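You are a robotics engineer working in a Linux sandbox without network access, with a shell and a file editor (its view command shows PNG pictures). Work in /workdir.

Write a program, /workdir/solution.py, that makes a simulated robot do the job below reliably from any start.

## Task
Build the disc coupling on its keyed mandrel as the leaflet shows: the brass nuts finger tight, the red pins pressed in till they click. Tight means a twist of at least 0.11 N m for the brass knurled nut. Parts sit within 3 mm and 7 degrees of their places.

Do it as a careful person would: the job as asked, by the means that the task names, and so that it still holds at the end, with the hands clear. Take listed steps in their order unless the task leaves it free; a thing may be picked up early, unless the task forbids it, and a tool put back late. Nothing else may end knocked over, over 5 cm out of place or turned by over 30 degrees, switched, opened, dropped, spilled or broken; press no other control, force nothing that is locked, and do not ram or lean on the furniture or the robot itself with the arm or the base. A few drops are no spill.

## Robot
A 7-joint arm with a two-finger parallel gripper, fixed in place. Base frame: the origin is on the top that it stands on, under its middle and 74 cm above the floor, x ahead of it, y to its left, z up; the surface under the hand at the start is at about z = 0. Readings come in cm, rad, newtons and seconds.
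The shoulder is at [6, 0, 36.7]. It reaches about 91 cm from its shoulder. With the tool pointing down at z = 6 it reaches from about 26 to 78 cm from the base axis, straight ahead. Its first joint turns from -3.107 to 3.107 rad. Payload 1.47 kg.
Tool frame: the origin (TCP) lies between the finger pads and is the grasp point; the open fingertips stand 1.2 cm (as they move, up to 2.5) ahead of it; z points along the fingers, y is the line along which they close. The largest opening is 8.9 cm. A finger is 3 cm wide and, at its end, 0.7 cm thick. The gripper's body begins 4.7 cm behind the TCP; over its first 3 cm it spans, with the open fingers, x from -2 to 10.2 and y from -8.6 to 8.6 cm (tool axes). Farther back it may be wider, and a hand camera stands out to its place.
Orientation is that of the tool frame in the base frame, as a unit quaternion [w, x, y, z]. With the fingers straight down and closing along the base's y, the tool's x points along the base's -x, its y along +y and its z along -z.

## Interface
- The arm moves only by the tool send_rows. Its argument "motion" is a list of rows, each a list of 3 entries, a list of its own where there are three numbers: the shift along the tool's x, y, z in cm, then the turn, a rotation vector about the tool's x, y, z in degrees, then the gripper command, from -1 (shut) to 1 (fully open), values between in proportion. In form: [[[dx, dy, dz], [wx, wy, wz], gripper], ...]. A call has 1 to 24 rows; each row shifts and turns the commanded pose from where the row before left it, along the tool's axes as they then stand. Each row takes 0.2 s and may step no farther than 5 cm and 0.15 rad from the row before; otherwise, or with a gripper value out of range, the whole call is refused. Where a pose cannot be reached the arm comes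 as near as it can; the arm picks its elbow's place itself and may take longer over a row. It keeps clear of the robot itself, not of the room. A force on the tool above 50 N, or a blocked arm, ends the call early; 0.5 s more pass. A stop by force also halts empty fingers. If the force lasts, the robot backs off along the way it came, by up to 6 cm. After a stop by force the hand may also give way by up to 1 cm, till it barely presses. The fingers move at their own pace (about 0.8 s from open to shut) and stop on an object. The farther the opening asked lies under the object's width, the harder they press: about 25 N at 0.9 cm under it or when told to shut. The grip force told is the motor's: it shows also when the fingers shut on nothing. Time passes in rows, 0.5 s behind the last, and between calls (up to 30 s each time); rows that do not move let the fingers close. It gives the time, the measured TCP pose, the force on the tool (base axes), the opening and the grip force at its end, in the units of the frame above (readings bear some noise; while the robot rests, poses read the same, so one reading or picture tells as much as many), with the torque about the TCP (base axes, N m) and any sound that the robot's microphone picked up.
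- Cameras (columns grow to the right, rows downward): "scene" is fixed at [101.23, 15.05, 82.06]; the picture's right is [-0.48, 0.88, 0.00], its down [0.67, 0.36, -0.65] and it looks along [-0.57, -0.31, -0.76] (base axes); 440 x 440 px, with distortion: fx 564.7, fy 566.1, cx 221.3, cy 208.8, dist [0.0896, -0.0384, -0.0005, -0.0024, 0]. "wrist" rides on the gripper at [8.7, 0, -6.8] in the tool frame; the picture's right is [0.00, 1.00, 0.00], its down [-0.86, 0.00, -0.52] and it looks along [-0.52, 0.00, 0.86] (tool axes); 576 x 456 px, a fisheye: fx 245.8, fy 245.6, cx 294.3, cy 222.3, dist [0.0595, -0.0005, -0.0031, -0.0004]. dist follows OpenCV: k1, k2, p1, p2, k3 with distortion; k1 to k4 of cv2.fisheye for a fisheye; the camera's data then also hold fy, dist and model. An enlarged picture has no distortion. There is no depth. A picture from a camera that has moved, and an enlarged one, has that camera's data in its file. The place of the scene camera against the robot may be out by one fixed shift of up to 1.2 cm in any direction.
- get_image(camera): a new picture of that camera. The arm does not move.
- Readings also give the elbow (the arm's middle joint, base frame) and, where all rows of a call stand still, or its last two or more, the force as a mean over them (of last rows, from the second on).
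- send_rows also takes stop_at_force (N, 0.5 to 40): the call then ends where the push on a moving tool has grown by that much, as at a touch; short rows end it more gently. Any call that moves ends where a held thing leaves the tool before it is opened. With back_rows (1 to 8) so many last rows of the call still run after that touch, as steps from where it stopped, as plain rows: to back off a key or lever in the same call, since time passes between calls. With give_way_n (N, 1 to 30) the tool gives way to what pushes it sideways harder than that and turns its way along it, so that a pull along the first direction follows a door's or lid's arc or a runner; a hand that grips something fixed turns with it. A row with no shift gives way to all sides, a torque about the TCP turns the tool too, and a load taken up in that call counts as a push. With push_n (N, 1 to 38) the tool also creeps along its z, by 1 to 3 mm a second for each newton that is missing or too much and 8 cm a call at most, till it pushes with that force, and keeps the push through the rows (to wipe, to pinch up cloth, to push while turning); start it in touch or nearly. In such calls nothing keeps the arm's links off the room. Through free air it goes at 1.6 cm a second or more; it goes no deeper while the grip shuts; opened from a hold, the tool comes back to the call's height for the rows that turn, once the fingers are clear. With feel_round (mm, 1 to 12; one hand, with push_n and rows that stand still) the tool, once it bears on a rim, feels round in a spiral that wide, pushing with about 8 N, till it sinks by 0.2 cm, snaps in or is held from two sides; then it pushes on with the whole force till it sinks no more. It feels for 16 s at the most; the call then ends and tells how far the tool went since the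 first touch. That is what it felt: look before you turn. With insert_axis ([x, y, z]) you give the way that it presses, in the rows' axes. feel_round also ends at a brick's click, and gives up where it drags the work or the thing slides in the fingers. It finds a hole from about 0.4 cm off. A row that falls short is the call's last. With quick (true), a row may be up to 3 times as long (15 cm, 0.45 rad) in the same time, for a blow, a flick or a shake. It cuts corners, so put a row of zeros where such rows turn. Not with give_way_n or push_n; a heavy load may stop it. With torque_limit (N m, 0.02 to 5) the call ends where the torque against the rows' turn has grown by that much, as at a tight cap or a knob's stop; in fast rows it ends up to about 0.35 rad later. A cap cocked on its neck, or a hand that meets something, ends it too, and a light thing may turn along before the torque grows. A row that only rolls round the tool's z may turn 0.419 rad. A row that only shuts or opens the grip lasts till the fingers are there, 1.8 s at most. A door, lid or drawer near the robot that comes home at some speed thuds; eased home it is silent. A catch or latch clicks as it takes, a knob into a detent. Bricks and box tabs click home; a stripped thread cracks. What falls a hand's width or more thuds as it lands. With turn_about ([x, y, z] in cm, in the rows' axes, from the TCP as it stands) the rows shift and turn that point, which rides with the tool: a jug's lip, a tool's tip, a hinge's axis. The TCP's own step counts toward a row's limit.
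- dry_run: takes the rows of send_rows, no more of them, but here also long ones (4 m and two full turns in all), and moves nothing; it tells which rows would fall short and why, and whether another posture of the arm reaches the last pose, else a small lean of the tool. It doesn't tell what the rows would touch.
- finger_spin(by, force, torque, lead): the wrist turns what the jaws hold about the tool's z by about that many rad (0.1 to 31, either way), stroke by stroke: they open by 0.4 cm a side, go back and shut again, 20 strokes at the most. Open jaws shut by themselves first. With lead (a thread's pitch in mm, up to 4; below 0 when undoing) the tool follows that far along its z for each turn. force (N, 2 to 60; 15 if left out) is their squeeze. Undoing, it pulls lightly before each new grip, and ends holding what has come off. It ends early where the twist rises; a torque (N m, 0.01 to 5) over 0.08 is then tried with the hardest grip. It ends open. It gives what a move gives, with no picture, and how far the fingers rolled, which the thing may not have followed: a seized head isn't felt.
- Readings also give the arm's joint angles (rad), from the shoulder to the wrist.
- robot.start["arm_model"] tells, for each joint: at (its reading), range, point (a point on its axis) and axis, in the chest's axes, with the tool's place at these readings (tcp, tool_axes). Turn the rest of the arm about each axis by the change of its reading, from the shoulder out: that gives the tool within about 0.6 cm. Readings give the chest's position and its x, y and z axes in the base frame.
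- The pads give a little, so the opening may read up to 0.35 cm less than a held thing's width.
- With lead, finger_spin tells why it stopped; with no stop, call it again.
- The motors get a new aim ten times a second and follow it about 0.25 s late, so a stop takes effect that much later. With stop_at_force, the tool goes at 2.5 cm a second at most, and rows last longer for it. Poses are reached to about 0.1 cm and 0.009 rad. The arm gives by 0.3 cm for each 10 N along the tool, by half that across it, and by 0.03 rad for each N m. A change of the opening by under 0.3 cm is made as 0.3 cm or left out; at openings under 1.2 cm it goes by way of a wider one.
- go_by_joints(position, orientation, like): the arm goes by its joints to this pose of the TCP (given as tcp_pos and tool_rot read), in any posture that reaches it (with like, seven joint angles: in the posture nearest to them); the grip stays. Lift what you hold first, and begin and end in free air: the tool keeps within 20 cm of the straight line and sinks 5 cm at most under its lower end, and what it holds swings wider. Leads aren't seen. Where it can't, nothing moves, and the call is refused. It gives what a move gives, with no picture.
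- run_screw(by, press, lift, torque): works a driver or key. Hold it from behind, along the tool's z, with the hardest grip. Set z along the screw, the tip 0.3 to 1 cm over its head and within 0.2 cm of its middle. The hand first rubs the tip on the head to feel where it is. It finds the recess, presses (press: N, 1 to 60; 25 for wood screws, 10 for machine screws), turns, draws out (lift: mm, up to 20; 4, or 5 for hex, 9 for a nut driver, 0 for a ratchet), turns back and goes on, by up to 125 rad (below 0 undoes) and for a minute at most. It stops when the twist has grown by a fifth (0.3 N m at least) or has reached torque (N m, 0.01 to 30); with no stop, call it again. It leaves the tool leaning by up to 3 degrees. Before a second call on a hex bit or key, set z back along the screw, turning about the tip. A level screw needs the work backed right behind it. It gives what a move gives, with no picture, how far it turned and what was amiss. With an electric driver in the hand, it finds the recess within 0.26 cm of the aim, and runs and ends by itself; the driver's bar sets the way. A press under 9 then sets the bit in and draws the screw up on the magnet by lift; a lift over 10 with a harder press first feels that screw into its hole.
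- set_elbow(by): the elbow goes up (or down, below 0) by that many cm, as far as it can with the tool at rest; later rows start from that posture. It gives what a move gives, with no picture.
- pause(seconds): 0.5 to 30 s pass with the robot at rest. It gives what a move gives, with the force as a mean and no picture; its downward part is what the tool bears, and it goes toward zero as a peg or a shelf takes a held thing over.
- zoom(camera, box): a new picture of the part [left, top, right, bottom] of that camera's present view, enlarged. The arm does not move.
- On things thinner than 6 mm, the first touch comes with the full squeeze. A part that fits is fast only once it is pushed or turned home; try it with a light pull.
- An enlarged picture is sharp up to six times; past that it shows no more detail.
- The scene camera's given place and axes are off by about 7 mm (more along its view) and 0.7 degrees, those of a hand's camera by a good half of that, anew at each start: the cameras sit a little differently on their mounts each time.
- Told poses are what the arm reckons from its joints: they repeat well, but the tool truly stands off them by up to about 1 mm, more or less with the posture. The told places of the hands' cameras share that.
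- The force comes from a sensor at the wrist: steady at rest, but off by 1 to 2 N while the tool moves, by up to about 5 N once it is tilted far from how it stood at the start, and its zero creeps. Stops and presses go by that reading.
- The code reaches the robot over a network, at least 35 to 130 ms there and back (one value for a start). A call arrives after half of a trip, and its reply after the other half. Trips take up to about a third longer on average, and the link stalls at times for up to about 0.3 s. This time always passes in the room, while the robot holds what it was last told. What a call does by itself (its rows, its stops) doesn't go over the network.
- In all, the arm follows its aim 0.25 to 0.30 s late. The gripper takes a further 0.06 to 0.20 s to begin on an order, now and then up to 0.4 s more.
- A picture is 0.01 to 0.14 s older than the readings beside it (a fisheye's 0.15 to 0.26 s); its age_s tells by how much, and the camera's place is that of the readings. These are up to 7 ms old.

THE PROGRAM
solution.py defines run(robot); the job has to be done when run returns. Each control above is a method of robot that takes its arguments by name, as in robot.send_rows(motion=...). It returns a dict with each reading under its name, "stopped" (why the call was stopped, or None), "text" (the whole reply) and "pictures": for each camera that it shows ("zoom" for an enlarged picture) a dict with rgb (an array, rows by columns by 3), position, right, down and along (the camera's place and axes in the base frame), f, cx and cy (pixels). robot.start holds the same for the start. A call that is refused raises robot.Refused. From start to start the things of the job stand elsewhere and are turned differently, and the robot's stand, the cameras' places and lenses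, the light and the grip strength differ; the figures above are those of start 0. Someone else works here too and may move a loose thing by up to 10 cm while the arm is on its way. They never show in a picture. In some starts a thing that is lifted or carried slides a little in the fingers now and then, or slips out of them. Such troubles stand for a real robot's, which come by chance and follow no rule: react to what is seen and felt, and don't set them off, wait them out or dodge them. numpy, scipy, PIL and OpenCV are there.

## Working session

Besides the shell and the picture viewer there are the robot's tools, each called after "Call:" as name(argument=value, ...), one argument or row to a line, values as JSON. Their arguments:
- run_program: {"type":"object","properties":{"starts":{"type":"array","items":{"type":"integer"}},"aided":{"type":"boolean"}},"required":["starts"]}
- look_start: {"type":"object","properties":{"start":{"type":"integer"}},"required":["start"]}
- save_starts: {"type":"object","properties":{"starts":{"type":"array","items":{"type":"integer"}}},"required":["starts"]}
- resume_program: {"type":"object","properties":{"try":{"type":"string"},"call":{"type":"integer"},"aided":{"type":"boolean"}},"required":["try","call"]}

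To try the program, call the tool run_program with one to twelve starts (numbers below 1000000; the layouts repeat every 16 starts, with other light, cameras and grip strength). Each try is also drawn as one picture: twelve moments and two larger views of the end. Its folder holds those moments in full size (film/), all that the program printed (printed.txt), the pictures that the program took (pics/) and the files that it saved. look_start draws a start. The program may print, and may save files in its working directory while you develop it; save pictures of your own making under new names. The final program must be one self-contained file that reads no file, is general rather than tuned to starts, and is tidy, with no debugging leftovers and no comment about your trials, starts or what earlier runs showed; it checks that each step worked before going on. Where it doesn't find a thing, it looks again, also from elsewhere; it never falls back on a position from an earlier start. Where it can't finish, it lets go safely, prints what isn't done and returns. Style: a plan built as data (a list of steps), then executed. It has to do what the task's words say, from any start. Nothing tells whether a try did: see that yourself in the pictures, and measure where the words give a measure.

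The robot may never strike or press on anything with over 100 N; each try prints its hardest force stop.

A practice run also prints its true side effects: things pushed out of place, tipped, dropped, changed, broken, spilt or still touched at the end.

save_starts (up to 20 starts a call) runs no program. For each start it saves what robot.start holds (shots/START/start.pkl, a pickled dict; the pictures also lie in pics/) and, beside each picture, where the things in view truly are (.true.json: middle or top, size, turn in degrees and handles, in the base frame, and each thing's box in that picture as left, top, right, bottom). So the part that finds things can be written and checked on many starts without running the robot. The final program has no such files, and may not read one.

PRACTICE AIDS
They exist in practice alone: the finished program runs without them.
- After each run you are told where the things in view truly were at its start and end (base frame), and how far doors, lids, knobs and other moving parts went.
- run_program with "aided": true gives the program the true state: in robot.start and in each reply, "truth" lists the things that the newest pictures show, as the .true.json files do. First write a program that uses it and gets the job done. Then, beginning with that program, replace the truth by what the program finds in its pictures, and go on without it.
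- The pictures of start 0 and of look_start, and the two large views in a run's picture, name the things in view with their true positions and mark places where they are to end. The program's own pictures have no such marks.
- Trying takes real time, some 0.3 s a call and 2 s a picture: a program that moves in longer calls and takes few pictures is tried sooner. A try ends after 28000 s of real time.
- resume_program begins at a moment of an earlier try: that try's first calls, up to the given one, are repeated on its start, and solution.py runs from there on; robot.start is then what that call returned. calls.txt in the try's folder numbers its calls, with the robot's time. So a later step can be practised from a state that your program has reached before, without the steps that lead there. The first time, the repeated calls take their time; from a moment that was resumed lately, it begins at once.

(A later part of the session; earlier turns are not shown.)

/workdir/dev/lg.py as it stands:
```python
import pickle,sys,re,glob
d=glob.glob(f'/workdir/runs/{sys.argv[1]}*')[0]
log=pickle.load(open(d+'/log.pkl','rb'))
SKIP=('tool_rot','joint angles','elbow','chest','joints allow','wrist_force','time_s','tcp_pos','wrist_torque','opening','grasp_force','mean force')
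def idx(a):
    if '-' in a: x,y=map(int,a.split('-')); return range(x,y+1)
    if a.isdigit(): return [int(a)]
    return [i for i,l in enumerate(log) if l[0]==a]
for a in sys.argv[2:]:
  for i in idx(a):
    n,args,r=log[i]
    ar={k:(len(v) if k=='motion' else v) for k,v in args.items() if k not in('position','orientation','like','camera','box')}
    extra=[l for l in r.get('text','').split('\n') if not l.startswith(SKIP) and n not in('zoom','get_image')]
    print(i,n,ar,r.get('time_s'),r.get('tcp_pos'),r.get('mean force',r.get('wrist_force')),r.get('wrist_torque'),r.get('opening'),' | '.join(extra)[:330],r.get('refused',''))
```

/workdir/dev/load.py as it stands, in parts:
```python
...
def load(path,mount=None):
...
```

```bash
cd /workdir; head -30 /tmp/bash_jobs.1000/0177f28f1c5c/stdout; cat dev/k33.py; cat dev/load.py; cat dev/k21.py; cat dev/k25.py
```

```text
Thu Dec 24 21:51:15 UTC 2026
== 1
63 DROPPED studded hub [33.11 -48.67 10.49]
64 SETBACK the studded hub has slipped out of the fingers
92 fallen brass nut [0.56, 0.25]
92 looked again {'studded hub': 1} []
102 REFUSED go_by_joints it found no way there; nothing moved
129 fallen studded hub [0.55]
129 looked again {} [('studd', 62.7, [-20.0, -4.4, 1.7])]
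129 SETBACK no studded hub can be taken hold of
157 fallen studded hub [0.43]
157 fallen brass nut [0.66, 0.38]
157 looked again {} [('studd', 62.7, [54.8, -77.4, 1.7]), ]
157 SETBACK no studded hub can be taken hold of
185 fallen brass nut [0.64, 0.38, 0.33, 0.37]
185 looked again {'studded hub': 1} []
195 REFUSED go_by_joints it found no way there; nothing moved
222 fallen studded hub [0.57]
222 looked again {} [('studd', 62.7, [-20.0, -4.4, 1.7])]
222 SETBACK no studded hub can be taken hold of
250 fallen brass nut [0.62, 0.36]
250 looked again {'studded hub': 1} []
260 REFUSED go_by_joints it found no way there; nothing moved
287 fallen studded hub [0.54]
== 2
87 DROPPED studded hub [44.59 -28.71 10.47]
88 SETBACK the studded hub has slipped out of the fingers
95 REFUSED go_by_joints it found no way there; nothing moved
104 REFUSED go_by_joints it found no way there; nothing moved
125 looked again {} [('studd', 0, [43.2, -37.5, 0.0]), ]
from k29 import *
ims=[]
for s in (1,2,3,5):
    log,sh,_,m=load(f'/workdir/runs/019_start{s}')
    last=None; best=[]
    for z in sh:
        for t in things(z):
            if t['name']=='studded hub':
                key=(t['centre'],t['tilt'],t['yaw'])
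                if key!=last: print(s,z.index,key); best.append([9e9,None]); last=key
                if z.kind=='zoom':
                    p=z.project(np.array(t['centre'])); d=np.linalg.norm(z.eye-t['centre'])+50*(not z.contains(p,60))
                    if d<best[-1][0]: best[-1]=[d,z,p,z.scale(np.array(t['centre']))]
    for b in best[1:4]:
        if b[1] is None: continue
        u,v=b[2].astype(int); r=int(b[3]*8); ims.append(cv2.resize(np.pad(b[1].rgb,((900,900),(900,900),(0,0)))[v+900-r:v+900+r,u+900-r:u+900+r],(380,380),interpolation=cv2.INTER_CUBIC))
save('a.png',ims,4)
import glob, pickle, subprocess, os
import numpy as np
src=''.join(open(f).read() for f in sorted(glob.glob('/workdir/src/[a-z]_*.py')))
open('/workdir/dev/core.py','w').write(src)
from core import *
import core
def pose_of(r):
    w,x,y,z=r['tool_rot']; return frame(r['tcp_pos'],Rotation.from_quat([x,y,z,w]).as_matrix())
def load(path,mount=None):
    log=pickle.load(open(path+'/log.pkl','rb'))
    mount=mount or Mount(); shots=[]; truth={}
    for i,(name,args,r) in enumerate(log):
        if 'tcp_pos' in r: pose,op=pose_of(r),r['opening']
        if name in('get_image','zoom'):
            pic=list(r['pictures'].values())[0]
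            s=Shot(pic,mount,Body(hand_shape(op),pose)); s.kind=name; s.index=i; s.truth=r.get('truth'); shots.append(s)
        t=r.get('truth') or []
        if isinstance(t,dict): t=t.get('things',[])
        for th in t: truth[(th['name'],tuple(np.round(th['centre'],0)))]=th
    return log,shots,list(truth.values()),mount
def survey_dir(s): return glob.glob(f'/workdir/runs/00[789]_start{s}')[0]
def save(name,ims,n=4,sc=1.0):
    ims=[np.clip(i*255,0,255).astype(np.uint8) if i.dtype!=np.uint8 else i for i in ims]
    ims=[np.dstack([i]*3) if i.ndim==2 else i for i in ims]
    if sc!=1: ims=[cv2.resize(i,None,fx=sc,fy=sc,interpolation=cv2.INTER_AREA if sc<1 else cv2.INTER_NEAREST) for i in ims]
    w=max(i.shape[1] for i in ims);h=max(i.shape[0] for i in ims)
    W=np.zeros((h*((len(ims)+n-1)//n),w*n,3),np.uint8)
    for k,i in enumerate(ims): W[(k//n)*h:(k//n)*h+i.shape[0],(k%n)*w:(k%n)*w+i.shape[1]]=i
    cv2.imwrite('/workdir/pics/'+name,W[...,::-1])
def overlay(shot,bodies,others=(),im=None):
    im=(shot.rgb*255).astype(np.uint8).copy() if im is None else im
    for k,b in enumerate(bodies):
        e=shot.visible_edges(b,others)
        for p in shot.project(apply(b.pose,e[:,:3])):
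            cv2.circle(im,(int(p[0]*16),int(p[1]*16)),14,[(255,0,255),(0,255,255),(255,128,0)][k%3],-1,cv2.LINE_AA,4)
    return im
from load import *
import types
core.trace=lambda *a,**k:None
def state(folder,call):
    log=pickle.load(open(f'/workdir/runs/{folder}/log.pkl','rb'))
    st=pickle.load(open(f'/workdir/runs/{folder}/state_{call:04d}.pkl','rb'))
    r=types.SimpleNamespace(start=log[0][2])
    B=Builder(r); B.arm.mount.error=st['mount']
    b=B.bench=Bench(st['plate']); b.grid.corner,b.tint,b.relief,b.open=st['corner'],st['tint'],st['relief'].astype(np.float32),st['open']
    b.built,b.loose=[Part(*p) for p in st['built']],[Part(*p) for p in st['loose']]
    return B,log
if __name__=='__main__':
    B,log=state('014_start14',45)
    part=min(B.bench.loose,key=lambda p:np.linalg.norm(p.middle-[45.23,-23.47,.86]))
    B.bench.loose=[p for p in B.bench.loose if p is part or p.kind!='red pin']
    for c,i,h,j in islice(B.options(part,B.planner([part])),4): print(round(c,2),h.width,h.opening,h.pose[:3,:].round(2).tolist())
    c,i,h,j=next(B.options(part,B.planner([part])))
    B.arm.note(log[106][2]); B.load,B.hold,B.held=part,h,inverse(h.pose)@part.pose; B.bench.loose.remove(part)
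    P=B.planner()
    print(P.free_spots(B.arm.pose[:3,3]))
    tool = frame(rotation=h.pose[:3, :3])
    middle = apply(tool @ B.held, (0, 0, WAIST.get(part.kind, 0)))
    tool = shift(*-middle[:2], 0.1 - apply(tool, B.riders())[:, 2].min()) @ tool
    print(tool, B.arm.opening)
    for w in (3.2,3.8):
        print(w,apply(tool,hand_points(w)[0])[:,2].min(), apply(tool@B.held,part.shape.skin)[:,2].min())
    print(len(list(B.parking(P))))
from k21 import *
def fallen(s):
    folder=f'016_start{s}'
    calls=sorted(int(f[-8:-4]) for f in glob.glob(f'/workdir/runs/{folder}/state_*.pkl'))
    B,log=state(folder,calls[-1])
    _,shots,_,_=load('/workdir/runs/'+folder,B.arm.mount)
    scan=[z for z in shots if calls[1]<z.index<=calls[2]]; near=[z for z in shots if z.index>calls[2]]
    T={}
    for z in scan+near:
        t=z.truth or []
        for th in (t.get('things',[]) if isinstance(t,dict) else t):
            if any(k in th['name'] for k in ('spacer','knurled','drive pin','hub','flex')): T[th['name'],tuple(np.round(th['centre']))]=th
    return B,scan,near,list(T.values())
if __name__=='__main__':
  ims=[]
  for s in (1,2,3,5):
    B,scan,near,T=fallen(s)
    print(s,[(t['name'].split()[-1],t['tilt'],t['centre'][2]) for t in T if t['tilt']>3 or t['foot_top_z'][0]>.3])
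    ims+=[near[-1].rgb, [z for z in scan if z.kind=='zoom'][0 if s>1 else 4].rgb]
  save('a.png',ims,4,.7)
```

```bash
cd /workdir; for s in 1 2 3 5; do echo == $s; cat runs/019_start$s/printed.txt | tail -12 | cut -c1-200; done; cat runs/019_start2/trace.txt | cut -c1-220 | head -40
```

```text
== 1
fit the studded hub: the studded hub has slipped out of the fingers
fit the studded hub: no studded hub can be taken hold of
fit the studded hub: no studded hub can be taken hold of
fit the studded hub: no studded hub can be taken hold of
fit the studded hub: no studded hub can be taken hold of
fit the studded hub: no studded hub can be taken hold of
fit the studded hub: no studded hub can be taken hold of
fit the studded hub: no studded hub can be taken hold of
fit the studded hub: no studded hub can be taken hold of
Not done: fit the studded hub, fit spacer bush 1, fit spacer bush 2, fit spacer bush 3, fit the flex ring, start brass nut 1, tighten brass nut 1, start brass nut 2, tighten brass nut 2, start brass n
cpu 664.6 calls 438
== 2
fit the studded hub: the studded hub has slipped out of the fingers
fit the studded hub: the arm was stopped on its way: the held thing left the tool; the commanded pose is now the measured one
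fit the studded hub: no studded hub is to be seen
fit the studded hub: no studded hub can be taken hold of
fit the studded hub: no studded hub is to be seen
fit the studded hub: no studded hub is to be seen
fit the studded hub: no studded hub is to be seen
fit the studded hub: no studded hub is to be seen
fit the studded hub: no studded hub is to be seen
Not done: fit the studded hub, fit spacer bush 1, fit spacer bush 2, fit spacer bush 3, fit the flex ring, start brass nut 1, tighten brass nut 1, start brass nut 2, tighten brass nut 2, start brass n
cpu 652.7 calls 596
== 3
fit the studded hub: the studded hub has slipped out of the fingers
fit the studded hub: no studded hub can be taken hold of
fit the studded hub: no studded hub can be taken hold of
fit the studded hub: no studded hub can be taken hold of
fit the studded hub: no studded hub can be taken hold of
fit the studded hub: no studded hub can be taken hold of
fit the studded hub: no studded hub can be taken hold of
fit the studded hub: no studded hub can be taken hold of
fit the studded hub: no studded hub can be taken hold of
Not done: fit the studded hub, fit spacer bush 1, fit spacer bush 2, fit spacer bush 3, fit the flex ring, start brass nut 1, tighten brass nut 1, start brass nut 2, tighten brass nut 2, start brass n
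cpu 361.9 calls 381
== 5
fit the studded hub: the studded hub has slipped out of the fingers
fit the studded hub: the studded hub has been turned over and has to be found anew
fit the studded hub: the studded hub has been turned over and has to be found anew
fit the studded hub: the studded hub has been turned over and has to be found anew
fit the studded hub: the studded hub has been turned over and has to be found anew
fit the studded hub: the studded hub has been turned over and has to be found anew
fit the studded hub: the studded hub has been turned over and has to be found anew
fit the studded hub: the studded hub has been turned over and has to be found anew
fit the studded hub: the studded hub has been turned over and has to be found anew
Not done: fit the studded hub, fit spacer bush 1, fit spacer bush 2, fit spacer bush 3, fit the flex ring, start brass nut 1, tighten brass nut 1, start brass nut 2, tighten brass nut 2, start brass n
cpu 397.2 calls 495
0 STEP survey the bench
9 REFUSED go_by_joints it found no way there; nothing moved
18 REFUSED go_by_joints it found no way there; nothing moved
52 STEP make room round the mandrel
52 relocate spacer bush [33.01 -18.28 0.50]
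58 pinpoint spacer bush 0.72 [-0.02 0.02 0.00] 0 0
61 at grasp [0.02 0.04 0.02 -0.002 0.002 0.002] [0.40 -0.10 -0.30]
62 shut 1.41 1.40 [0.35 -0.02 -0.26]
63 lifted [0.40 0.00 -1.00] 1.41
69 set down spacer bush [0.03 -0.01 -0.13] [0.30 0.30 1.00] None [51.51 -11.72 3.04]
72 STEP fit the studded hub
72 fetch studded hub 0 0.93
76 pinpoint studded hub 0.75 [-0.04 0.00 0.01] 0 0
79 at grasp [0.07 -0.01 -0.04 -0.005 0.004 0.002] [0.40 -0.10 -0.40]
80 shut 7.01 7.04 [0.21 0.22 0.03]
81 lifted [0.10 0.00 -3.70] 7.01
87 DROPPED studded hub [44.59 -28.71 10.47]
88 SETBACK the studded hub has slipped out of the fingers
95 REFUSED go_by_joints it found no way there; nothing moved
104 REFUSED go_by_joints it found no way there; nothing moved
125 looked again {} [('red p', 90, [44.0, -7.0, 0.7]), ('red p', 90, [29.7, -39.0, 0.7]), ('red p', 90, [23.6, -24.3, 0.7]), ('drill', 0, [28.3, -14.7, -0.0]), ('studd', 0, [43.2, -37.5, 0.0]), ('flex ', 0, [39.2, -47.7,
125 fetch studded hub 0 0.88
129 pinpoint studded hub 0.80 [-0.06 -0.01 0.00] 0 0
132 at grasp [0.04 0.05 -0.00 -0.003 -0.001 -0.002] [0.50 -0.20 -0.40]
133 shut 7.01 7.04 [0.74 -0.16 -0.20]
134 lifted [0.40 -0.10 -3.50] 7.01
137 STOPPED go_by_joints the held thing left the tool; the commanded pose is now the measured one [38.92, -25.07, 12.48] 3.39
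137 SETBACK the arm was stopped on its way: the held thing left the tool; the commanded pose is now the measured one
145 REFUSED go_by_joints it found no way there; nothing moved
154 REFUSED go_by_joints it found no way there; nothing moved
175 looked again {'studded hub': 1} [('red p', 90, [44.0, -7.0, 0.7]), ('red p', 90, [29.7, -39.0, 0.7]), ('red p', 90, [23.6, -24.3, 0.7]), ('drill', 0, [28.3, -14.7, -0.0]), ('flex ', 0, [39.2, -47.7, 0.0]), ('space', 
208 looked again {'studded hub': 1} [('red p', 90, [44.0, -7.0, 0.7]), ('red p', 90, [29.7, -39.0, 0.7]), ('red p', 90, [23.6, -24.3, 0.7]), ('drill', 0, [28.3, -14.7, -0.0]), ('flex ', 0, [39.2, -47.7, 0.0]), ('space', 
208 SETBACK no studded hub is to be seen
215 REFUSED go_by_joints it found no way there; nothing moved
224 REFUSED go_by_joints it found no way there; nothing moved
245 fallen studded hub [0.31]
245 looked again {} [('red p', 90, [44.0, -7.0, 0.7]), ('red p', 90, [29.9, -38.9, 0.7]), ('red p', 90, [23.4, -24.1, 0.7]), ('flex ', 0, [39.2, -47.7, 0.0]), ('drill', 0, [28.3, -14.7, 0.0]), ('space', 0, [24.9, -27.8, 
245 SETBACK no studded hub can be taken hold of
251 REFUSED go_by_joints it found no way there; nothing moved
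260 REFUSED go_by_joints it found no way there; nothing moved
```

View /workdir/runs/019_start2/film.png

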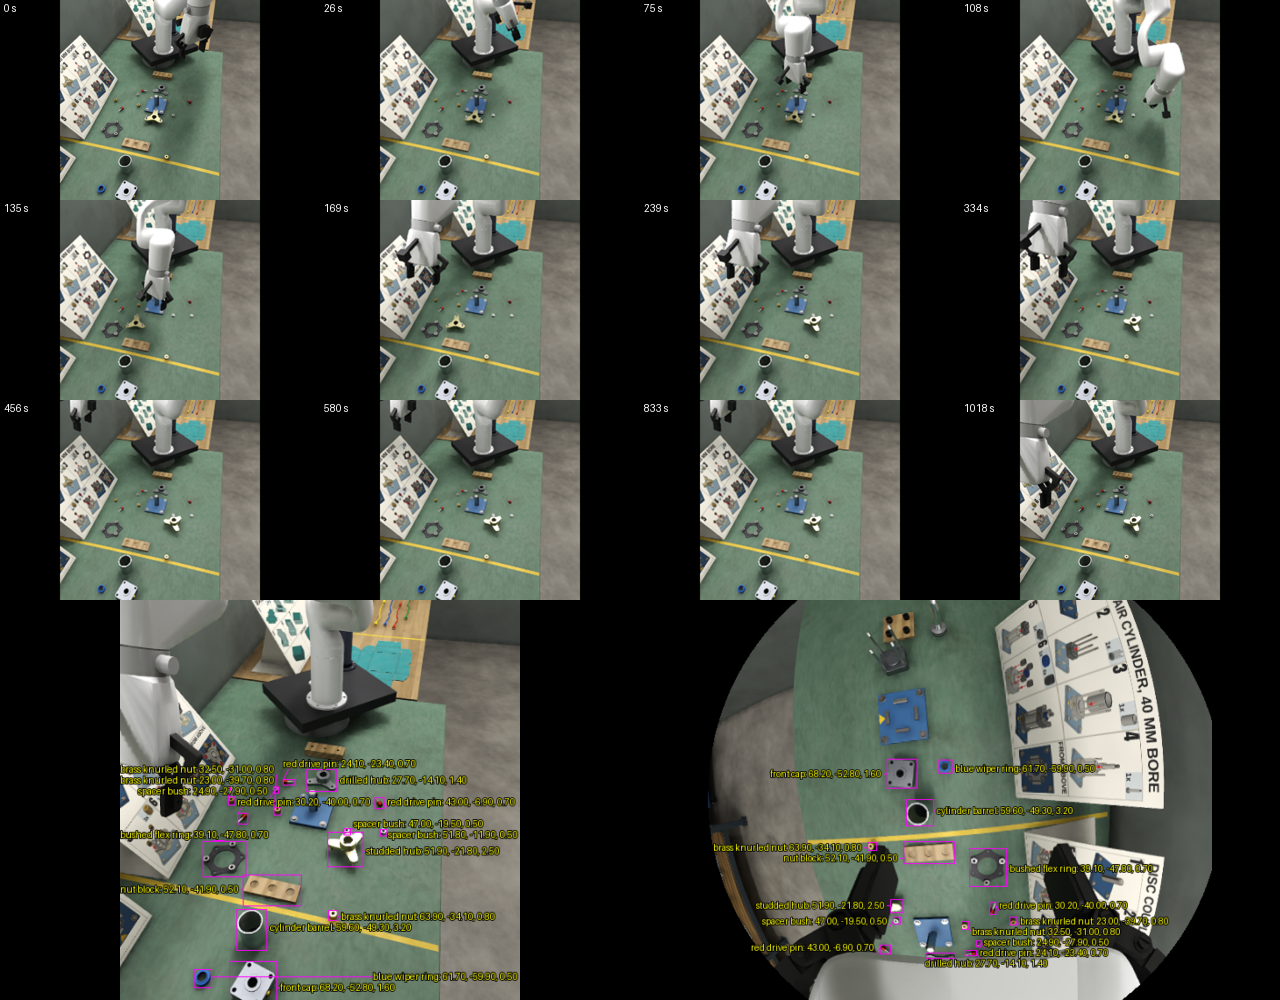

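```bash
cd /workdir/dev; ls -la ../runs/019_start*/log.pkl; cat > k34.py <<'E'
import pickle,sys
for s in (1,2,3,5):
    log=pickle.load(open(f'/workdir/runs/019_start{s}/log.pkl','rb'))
    last=None
    for i,(n,a,r) in enumerate(log):
        t=r.get('truth') or []
        if isinstance(t,dict): t=t.get('things',[])
        for th in t:
            if th['name']=='studded hub':
                key=(th['centre'],th['tilt'],th['yaw'])
                if key!=last: print(s,i,key,th.get('foot_top_z')); last=key
    del log
E
timeout 500 python k34.py; python lg.py 019_start5 104-118 | cut -c1-330
```

```text
-rw-r--r-- 1 agent agent 153849966 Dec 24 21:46 ../runs/019_start1/log.pkl
-rw-r--r-- 1 agent agent 181258380 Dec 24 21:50 ../runs/019_start2/log.pkl
-rw-r--r-- 1 agent agent 104742184 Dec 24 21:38 ../runs/019_start3/log.pkl
-rw-r--r-- 1 agent agent 112161754 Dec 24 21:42 ../runs/019_start5/log.pkl
1 0 ([32.5, -49.4, 2.5], 0, 148.0) [0.0, 4.9]
1 56 ([32.5, -49.4, 2.5], 0, 149.0) [0.0, 4.9]
1 57 ([32.5, -49.4, 3.6], 0, 149.0) [1.1, 6.1]
1 58 ([32.4, -49.3, 8.9], 0, 149.0) [6.5, 11.4]
1 60 ([32.4, -49.3, 10.9], 0, 149.0) [8.5, 13.4]
1 61 ([31.8, -36.0, 3.7], 109, 107.0) [-0.7, 8.2]
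2 0 ([43.8, -28.0, 2.5], 0, 48.0) [0.0, 4.9]
2 81 ([43.7, -27.9, 3.7], 0, 48.0) [1.2, 6.1]
2 82 ([43.7, -27.9, 9.0], 0, 48.0) [6.5, 11.4]
2 83 ([43.7, -27.9, 8.9], 0, 48.0) [6.5, 11.4]
2 84 ([43.7, -27.9, 10.9], 0, 48.0) [8.4, 13.4]
2 85 ([42.2, -37.4, 2.5], 3, 57.0) [-0.1, 5.2]
2 86 ([42.3, -37.0, 2.5], 0, 57.0) [0.0, 4.9]
2 133 ([42.3, -37.1, 2.5], 0, 57.0) [0.0, 4.9]
2 134 ([42.2, -37.0, 3.6], 0, 57.0) [1.2, 6.1]
2 135 ([42.2, -37.0, 9.0], 0, 57.0) [6.5, 11.4]
2 137 ([51.9, -21.8, 2.5], 180, -164.0) [0.0, 4.9]
3 0 ([55.7, -22.3, 2.5], 0, 141.0) [0.0, 4.9]
3 83 ([55.7, -22.3, 3.6], 0, 141.0) [1.2, 6.1]
3 84 ([55.7, -22.3, 9.0], 0, 141.0) [6.5, 11.4]
3 86 ([55.7, -22.3, 11.0], 0, 141.0) [8.5, 13.4]
3 87 ([65.4, -33.2, 2.5], 180, -74.0) [0.0, 4.9]
5 0 ([64.7, -21.2, 2.5], 0, 13.0) [0.0, 4.9]
5 58 ([64.7, -21.1, 3.7], 0, 13.0) [1.2, 6.1]
5 59 ([64.7, -21.1, 8.9], 0, 13.0) [6.5, 11.4]
5 61 ([64.6, -21.1, 10.9], 0, 13.0) [8.4, 13.3]
5 62 ([54.5, -26.1, 2.4], 62, 24.0) [-3.7, 8.5]
5 106 ([54.5, -26.1, 2.4], 62, 25.0) [-3.7, 8.5]
5 107 ([54.7, -26.2, 3.4], 68, 31.0) [-2.8, 9.5]
5 108 ([54.7, -26.2, 8.6], 69, 32.0) [2.5, 14.8]
5 110 ([54.9, -26.3, 20.5], 74, 37.0) [14.4, 26.6]
5 111 ([62.6, -18.3, 11.3], 71, 70.0) [5.1, 17.5]
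5 112 ([61.1, -10.1, 5.3], 69, 91.0) [-0.8, 11.4]
5 113 ([61.0, -10.2, 5.3], 69, 91.0) [-0.8, 11.4]
5 114 ([61.0, -10.2, 2.5], 68, 90.0) [-3.7, 8.6]
5 115 ([60.9, -10.2, 2.5], 68, 90.0) [-3.7, 8.6]
5 116 ([61.1, -10.2, 2.4], 62, 83.0) [-3.7, 8.5]
5 161 ([61.3, -10.1, 3.4], 68, 88.0) [-2.7, 9.5]
5 162 ([61.2, -10.0, 8.6], 68, 88.0) [2.5, 14.7]
5 163 ([61.3, -10.1, 8.6], 68, 88.0) [2.5, 14.7]
5 164 ([61.3, -10.0, 13.6], 69, 90.0) [7.5, 19.7]
5 165 ([58.9, -11.6, 10.2], 70, -149.0) [4.1, 16.4]
5 166 ([58.8, -11.5, 5.1], 74, -144.0) [-0.9, 11.2]
5 167 ([58.7, -11.6, 5.2], 74, -144.0) [-0.9, 11.2]
5 168 ([58.8, -11.6, 2.5], 73, -145.0) [-3.6, 8.6]
5 170 ([58.6, -11.4, 2.4], 62, -156.0) [-3.7, 8.5]
5 213 ([58.6, -11.4, 2.4], 62, -157.0) [-3.7, 8.5]
5 214 ([58.3, -11.3, 3.4], 69, -150.0) [-2.8, 9.5]
5 215 ([58.3, -11.2, 8.6], 69, -149.0) [2.5, 14.7]
5 217 ([61.4, -15.4, 10.4], 68, -136.0) [4.1, 16.6]
5 218 ([59.2, -12.4, 17.3], 71, -117.0) [11.2, 23.4]
5 219 ([59.0, -12.3, 5.1], 76, -111.0) [-0.9, 11.2]
5 220 ([59.0, -12.4, 5.1], 76, -111.0) [-0.9, 11.2]
5 221 ([58.9, -12.4, 2.5], 77, -109.0) [-3.6, 8.5]
5 223 ([58.5, -12.4, 2.4], 62, -126.0) [-3.7, 8.5]
5 266 ([58.5, -12.3, 2.4], 62, -126.0) [-3.7, 8.5]
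5 267 ([58.2, -12.3, 3.5], 68, -120.0) [-2.7, 9.6]
5 268 ([58.2, -12.2, 8.7], 68, -120.0) [2.5, 14.8]
5 269 ([58.2, -12.2, 8.6], 68, -120.0) [2.5, 14.8]
5 270 ([58.0, -12.2, 13.5], 71, -117.0) [7.4, 19.6]
5 271 ([60.2, -9.5, 9.3], 67, -53.0) [3.3, 15.3]
5 272 ([61.9, -12.0, 5.4], 70, 0.0) [-0.7, 11.5]
5 274 ([61.8, -11.9, 2.5], 68, 0.0) [-3.7, 8.6]
5 275 ([61.8, -12.0, 2.5], 68, 0.0) [-3.6, 8.7]
5 276 ([61.8, -12.1, 2.4], 62, -6.0) [-3.7, 8.5]
5 320 ([61.8, -12.2, 2.4], 62, -6.0) [-3.7, 8.5]
5 321 ([61.9, -12.4, 3.3], 69, 1.0) [-2.8, 9.4]
5 322 ([61.9, -12.3, 8.6], 69, 1.0) [2.4, 14.7]
5 323 ([62.0, -12.4, 8.6], 69, 1.0) [2.4, 14.7]
5 324 ([62.0, -12.4, 13.6], 70, 2.0) [7.4, 19.7]
5 325 ([64.5, -6.4, 7.5], 69, -98.0) [2.1, 12.9]
5 326 ([60.1, -14.4, 5.1], 72, -144.0) [-1.0, 11.2]
5 327 ([60.1, -14.4, 5.1], 72, -143.0) [-1.0, 11.3]
5 328 ([60.1, -14.4, 2.5], 72, -145.0) [-3.6, 8.6]
5 330 ([60.0, -14.3, 2.4], 62, -155.0) [-3.7, 8.5]
5 373 ([60.0, -14.2, 2.4], 62, -156.0) [-3.7, 8.5]
5 374 ([59.8, -14.1, 3.4], 68, -150.0) [-2.8, 9.5]
5 375 ([59.8, -14.1, 8.6], 69, -149.0) [2.5, 14.8]
5 377 ([58.1, -13.9, 22.5], 70, -145.0) [16.3, 28.6]
5 378 ([50.5, -11.8, 30.1], 72, -139.0) [24.0, 36.3]
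5 379 ([58.2, -9.7, 16.3], 77, -134.0) [10.2, 22.5]
5 380 ([58.8, -11.6, 5.2], 75, -141.0) [-0.9, 11.2]
5 382 ([58.8, -11.5, 2.5], 75, -141.0) [-3.6, 8.6]
5 383 ([58.8, -11.6, 2.5], 75, -142.0) [-3.6, 8.6]
5 384 ([58.5, -11.3, 2.4], 62, -156.0) [-3.7, 8.5]
5 427 ([58.5, -11.2, 2.4], 62, -157.0) [-3.7, 8.5]
5 428 ([58.2, -11.1, 3.5], 69, -150.0) [-2.7, 9.6]
5 429 ([58.2, -11.1, 8.6], 69, -150.0) [2.5, 14.8]
5 430 ([58.2, -11.1, 8.7], 69, -150.0) [2.5, 14.8]
5 431 ([57.0, -11.2, 21.9], 68, -148.0) [15.7, 28.0]
5 432 ([50.9, -9.7, 30.2], 71, -140.0) [24.0, 36.4]
5 433 ([58.2, -8.3, 16.1], 77, -134.0) [10.0, 22.3]
5 434 ([58.8, -11.6, 5.3], 75, -143.0) [-0.7, 11.4]
5 435 ([58.7, -11.6, 5.3], 75, -143.0) [-0.8, 11.4]
5 436 ([58.8, -11.6, 2.5], 75, -142.0) [-3.6, 8.6]
5 438 ([58.5, -11.3, 2.4], 62, -156.0) [-3.7, 8.5]
5 481 ([58.5, -11.3, 2.4], 62, -157.0) [-3.7, 8.5]
5 482 ([58.2, -11.1, 3.3], 71, -147.0) [-2.8, 9.4]
5 483 ([58.1, -11.1, 8.5], 71, -147.0) [2.3, 14.6]
5 485 ([57.0, -11.2, 21.8], 71, -144.0) [15.6, 27.9]
5 486 ([50.9, -9.7, 30.1], 73, -137.0) [23.9, 36.2]
5 487 ([58.2, -8.2, 16.0], 79, -132.0) [9.9, 22.1]
5 488 ([58.8, -11.6, 5.2], 76, -141.0) [-0.8, 11.3]
5 490 ([58.8, -11.5, 2.5], 76, -140.0) [-3.6, 8.5]
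5 492 ([58.4, -11.2, 2.4], 62, -157.0) [-3.7, 8.5]
104 send_rows {'motion': 8, 'stop_at_force': 4} 173.9 [55.71, -27.75, 8.35] [-0.3, -0.5, -0.1] [0.04, -0.04, 0.02] 3.49  
105 send_rows {'motion': 2, 'stop_at_force': 4} 175.0 [55.81, -27.69, 7.76] [0.0, 0.0, -0.1] [-0.01, -0.02, 0.01] 3.49  
106 send_rows {'motion': 1} 176.2 [55.81, -27.7, 7.77] [0.07, -0.03, 0.07] [0.01, -0.03, -0.01] 2.28  
107 send_rows {'motion': 4} 177.6 [55.79, -27.63, 8.96] [-0.1, -0.1, -3.9] [-0.04, -0.11, 0.01] 2.24  
108 send_rows {'motion': 6} 179.4 [55.77, -27.61, 14.22] [0.5, -0.2, -3.5] [0.0, 0.01, 0.0] 2.24  
109 pause {'seconds': 0.5} 180.5 [55.78, -27.62, 14.19] [0.55, -0.2, -3.43] [0.01, 0.05, 0.0] 2.24  
110 go_by_joints {} 187.2 [55.72, -27.61, 26.26] [0.3, -0.5, -3.2] [0.04, -0.01, 0.02] 2.24  
111 go_by_joints {} 188.8 [65.52, -18.29, 16.68] [0.5, -0.2, -3.5] [0.05, -0.02, 0.0] 2.24  
112 go_by_joints {} 190.4 [64.9, -8.64, 9.64] [0.6, 0.1, -3.7] [0.06, -0.06, -0.03] 2.2  
113 pause {'seconds': 0.5} 191.4 [64.85, -8.7, 9.63] [0.8, 0.03, -3.62] [0.04, 0.05, -0.05] 2.2  
114 send_rows {'motion': 13, 'stop_at_force': 3} 193.7 [64.87, -8.76, 6.78] [0.6, -0.2, -3.5] [0.06, 0.02, -0.05] 2.2 stopped in row 8: the force on the tool changed by as much as was asked; the commanded pose now lies on the row's line, as far along as the tool got 
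115 pause {'seconds': 0.5} 194.7 [64.8, -8.71, 6.79] [0.46, -0.05, -3.66] [0.03, -0.03, -0.01] 2.2  
116 send_rows {'motion': 1} 195.7 [64.81, -8.71, 6.8] [0.3, -0.37, -1.04] [0.07, 0.01, -0.04] 2.84  
117 send_rows {'motion': 7} 197.8 [64.76, -8.72, 13.31] [0.5, -0.3, -0.4] [0.04, 0.06, -0.05] 2.84  
118 go_by_joints {} 199.5 [59.27, -18.25, 26.26] [0.7, -0.3, -0.6] [0.02, 0.09, -0.02] 2.84  
```

```bash
cd /workdir/runs; for d in 01[0-9]_*; do n=$(grep -c " lifted " $d/trace.txt 2>/dev/null); s=$(grep -E "left the tool|slipped out" $d/trace.txt 2>/dev/null| grep -v DROPPED | cut -c1-70 | tr '\n' ';'); last=$(grep STEP $d/trace.txt 2>/dev/null | tail -1); echo "$d lifts=$n [$last] $s"; done | cut -c1-330; grep -h -i -E "slip|slid|moved" */printed.txt | sort | uniq -c | sort -rn | head
```

```text
010_start11 lifts= [] 
011_start9 lifts=0 [463 STEP fit red pin 3] 
012_start9 lifts= [] 
013_start9 lifts= [] 
014_start0 lifts=3 [54 STEP make room round the mandrel] 
014_start11 lifts=2 [56 STEP make room round the mandrel] 
014_start14 lifts=3 [45 STEP make room round the mandrel] 
015_start0 lifts=16 [576 STEP press red pin 3] 
015_start11 lifts=16 [528 STEP insert red pin 3] 65 STOPPED go_by_joints the held thing left the tool; the commanded po;65 SETBACK the arm was stopped on its way: the held thing left the too;565 STOPPED send_rows stopped in row 6: the held thing left the tool; ;566 SETBACK the red pin has slipped out of the fingers;
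015_start14 lifts=18 [483 STEP insert red pin 2] 
015_start6 lifts=13 [551 STEP press red pin 2] 
016_start1 lifts=10 [261 STEP close] 
016_start2 lifts=10 [258 STEP close] 161 STOPPED send_rows stopped in row 6: the held thing left the tool; ;
016_start3 lifts=11 [285 STEP close] 
016_start5 lifts=9 [244 STEP close] 
017_start6 lifts=8 [] 
018_start6 lifts=3 [] 
019_start1 lifts=1 [47 STEP fit the studded hub] 64 SETBACK the studded hub has slipped out of the fingers;
019_start2 lifts=3 [72 STEP fit the studded hub] 88 SETBACK the studded hub has slipped out of the fingers;137 STOPPED go_by_joints the held thing left the tool; the commanded p;137 SETBACK the arm was stopped on its way: the held thing left the to;
019_start3 lifts=2 [74 STEP fit the studded hub] 90 SETBACK the studded hub has slipped out of the fingers;
019_start5 lifts=9 [48 STEP fit the studded hub] 65 SETBACK the studded hub has slipped out of the fingers;
      4 fit the studded hub: the studded hub has slipped out of the fingers
      3 overlook go_by_joints was refused: it found no way there; nothing moved
      3 REFUSED go_by_joints it found no way there; nothing moved
      1 setback brass nut the brass nut has slipped out of the fingers
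      1 insert red pin 3: the red pin has slipped out of the fingers
      1     slid [-0.13 -0.2   0.04 -0.07  0.04  0.01]
      1     slid [-0.03  0.03  0.    0.    0.    0.02]
      1     slid [-0.03  0.   -0.04 -0.   -0.    0.01]
      1     slid [-0.02  0.   -0.01 -0.    0.    0.  ]
      1     slid [-0.01 -0.03  0.    0.   -0.   -0.01]
```

```bash
cd /workdir/runs; grep -E " lifted | fetch | relocate |STOPPED|SETBACK|held " 015_start11/trace.txt | cut -c1-200 | head -80
```

```text
52 fetch studded hub 0 0.91
62 lifted [0.00 0.10 -3.60] 7.00
65 STOPPED go_by_joints the held thing left the tool; the commanded pose is now the measured one [51.88, -23.75, 14.71] 1.20
65 SETBACK the arm was stopped on its way: the held thing left the tool; the commanded pose is now the measured one
102 fetch studded hub 0 0.97
111 lifted [0.20 0.10 -3.90] 7.00
118 held studded hub 0.86 [0.01 0.01 -0.01 0.001 -0.003 0.006] [0.01 0.02 -0.01 0.001 -0.003 0.006] 7.00
122 held studded hub 0.85 [0.01 0.01 -0.01 -0.001 -0.001 -0.000] [0.01 0.01 -0.01 -0.001 -0.001 -0.000] 7.00
129 held studded hub 0.64 [-0.01 0.00 0.00 -0.002 -0.006 -0.000] [0.00 0.00 -0.00 -0.002 -0.004 -0.001] 7.00
133 fetch spacer bush 0 2.14
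144 lifted [0.10 0.50 -0.70] 1.40
150 held spacer bush 0.87 [-0.03 0.01 -0.05 -0.000 0.015 0.000] [-0.08 0.00 -0.00 -0.000 0.002 -0.000] 1.40
154 held spacer bush 0.92 [0.06 0.02 -0.04 -0.000 0.013 -0.001] [0.02 0.01 -0.00 0.000 0.002 -0.001] 1.40
163 fetch spacer bush 1 2.02
172 lifted [0.00 0.40 -1.00] 1.40
179 held spacer bush 0.96 [0.03 -0.01 -0.00 0.000 0.017 -0.000] [0.02 -0.01 0.00 0.000 0.002 -0.000] 1.40
183 held spacer bush 0.99 [0.04 -0.00 -0.03 0.000 0.014 -0.000] [0.01 -0.00 -0.00 0.000 0.002 -0.000] 1.35
192 relocate spacer bush [12.63 -15.68 0.50]
201 lifted [-0.10 0.10 -0.50] 1.40
211 fetch spacer bush 2 2.07
220 lifted [-0.30 0.20 -0.60] 1.40
226 held spacer bush 0.98 [0.01 -0.01 -0.06 0.000 0.015 -0.000] [-0.04 -0.01 -0.01 -0.000 0.002 -0.000] 1.40
230 held spacer bush 1.00 [0.06 -0.00 -0.03 -0.000 0.011 0.000] [0.03 -0.00 -0.00 -0.000 0.002 -0.000] 1.40
239 fetch flex ring 0 1.04
250 lifted [0.20 0.10 -1.30] 1.40
259 held flex ring 0.83 [0.03 -0.02 -0.05 0.000 0.001 0.005] [0.03 -0.02 -0.04 0.001 0.002 0.005] 1.40
263 held flex ring 0.84 [-0.00 -0.02 -0.01 -0.001 -0.001 -0.000] [-0.00 -0.02 -0.01 -0.001 -0.001 -0.000] 1.40
270 held flex ring 0.74 [-0.01 0.03 -0.00 0.000 0.007 -0.001] [-0.01 0.03 -0.00 0.001 0.005 -0.001] 1.40
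274 fetch brass nut 0 0.17
284 lifted [-0.10 0.60 -1.20] 1.55
290 held brass nut 0.95 [-0.05 0.00 -0.02 -0.001 -0.006 0.000] [-0.07 0.00 -0.01 -0.001 -0.001 0.000] 1.55
294 held brass nut 0.98 [-0.01 0.02 0.01 0.000 -0.004 0.000] [0.00 0.02 0.01 0.000 -0.001 0.000] 1.55
312 STOPPED finger_spin the twist at the wrist rose to the torque asked for [37.52, -22.02, 8.17] 2.48
316 fetch brass nut 1 0.02
326 lifted [0.50 0.00 -1.00] 1.60
332 held brass nut 1.00 [-0.07 0.02 -0.01 0.000 -0.005 0.001] [-0.08 0.02 -0.00 0.000 -0.001 0.001] 1.60
336 held brass nut 1.00 [0.01 -0.01 0.01 -0.000 -0.007 0.000] [0.01 -0.01 0.01 -0.000 -0.002 0.000] 1.60
356 STOPPED finger_spin it turns too hard, or the strokes slip, at about 0.15 N m [44.0, -20.87, 8.43] 6.67
360 fetch brass nut 2 0.18
373 lifted [0.30 -0.20 -0.70] 1.60
380 held brass nut 1.00 [-0.08 0.01 0.02 -0.000 -0.008 0.000] [-0.07 0.01 0.01 -0.001 -0.002 0.000] 1.60
384 held brass nut 0.94 [-0.01 -0.04 0.00 0.000 -0.009 0.002] [-0.01 -0.04 0.00 0.000 -0.002 0.002] 1.60
404 STOPPED finger_spin the twist at the wrist rose to the torque asked for [39.71, -15.92, 8.03] 2.48
408 fetch drilled hub 0 0.28
418 lifted [1.20 -0.50 -3.70] 3.80
425 held drilled hub 0.80 [-0.09 -0.05 0.06 0.002 -0.015 0.006] [-0.02 -0.04 0.00 -0.001 -0.006 0.010] 3.80
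429 held drilled hub 0.86 [0.04 0.03 -0.03 0.001 0.006 -0.008] [0.03 0.03 -0.02 0.000 0.002 -0.009] 3.80
436 held drilled hub 0.88 [0.03 0.01 -0.03 -0.001 -0.004 -0.001] [0.02 0.02 -0.02 -0.001 -0.003 -0.002] 3.80
440 fetch red pin 0 3.18
452 lifted [1.00 -0.40 -1.20] 1.40
461 held red pin 0.93 [0.03 0.04 0.06 -0.003 0.019 0.011] [0.09 0.04 0.01 -0.003 0.000 0.011] 1.35
465 held red pin 0.90 [-0.05 -0.03 0.03 0.001 0.020 0.006] [-0.01 -0.03 -0.00 0.001 0.001 0.007] 1.35
485 fetch red pin 2 4.10
496 lifted [1.30 -0.30 -0.40] 1.35
503 held red pin 0.95 [0.12 -0.02 -0.02 0.001 0.004 -0.001] [0.11 -0.02 -0.01 0.001 0.001 -0.001] 1.35
507 held red pin 0.94 [0.02 0.03 -0.03 -0.001 0.002 -0.003] [0.01 0.03 -0.01 -0.001 0.001 -0.003] 1.35
528 relocate red pin [17.22 2.64 0.70]
539 lifted [1.00 -0.60 -0.80] 1.40
552 fetch red pin 1 2.08
564 lifted [1.10 -0.80 -0.90] 1.40
565 STOPPED send_rows stopped in row 6: the held thing left the tool; the commanded pose is now the measured one [49.84, -7.66, 9.35] 0.00
566 SETBACK the red pin has slipped out of the fingers
602 fetch red pin 1 5.59
608 SETBACK the red pin is not where it was
645 relocate red pin [46.81 -15.63 0.70]
650 SETBACK the red pin is not where it was
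687 relocate red pin [46.82 -15.65 0.70]
692 SETBACK the red pin is not where it was
729 relocate red pin [46.84 -15.55 0.70]
738 lifted [0.50 -0.60 -1.10] 1.35
747 fetch red pin 1 1.81
753 SETBACK the red pin is not where it was
```

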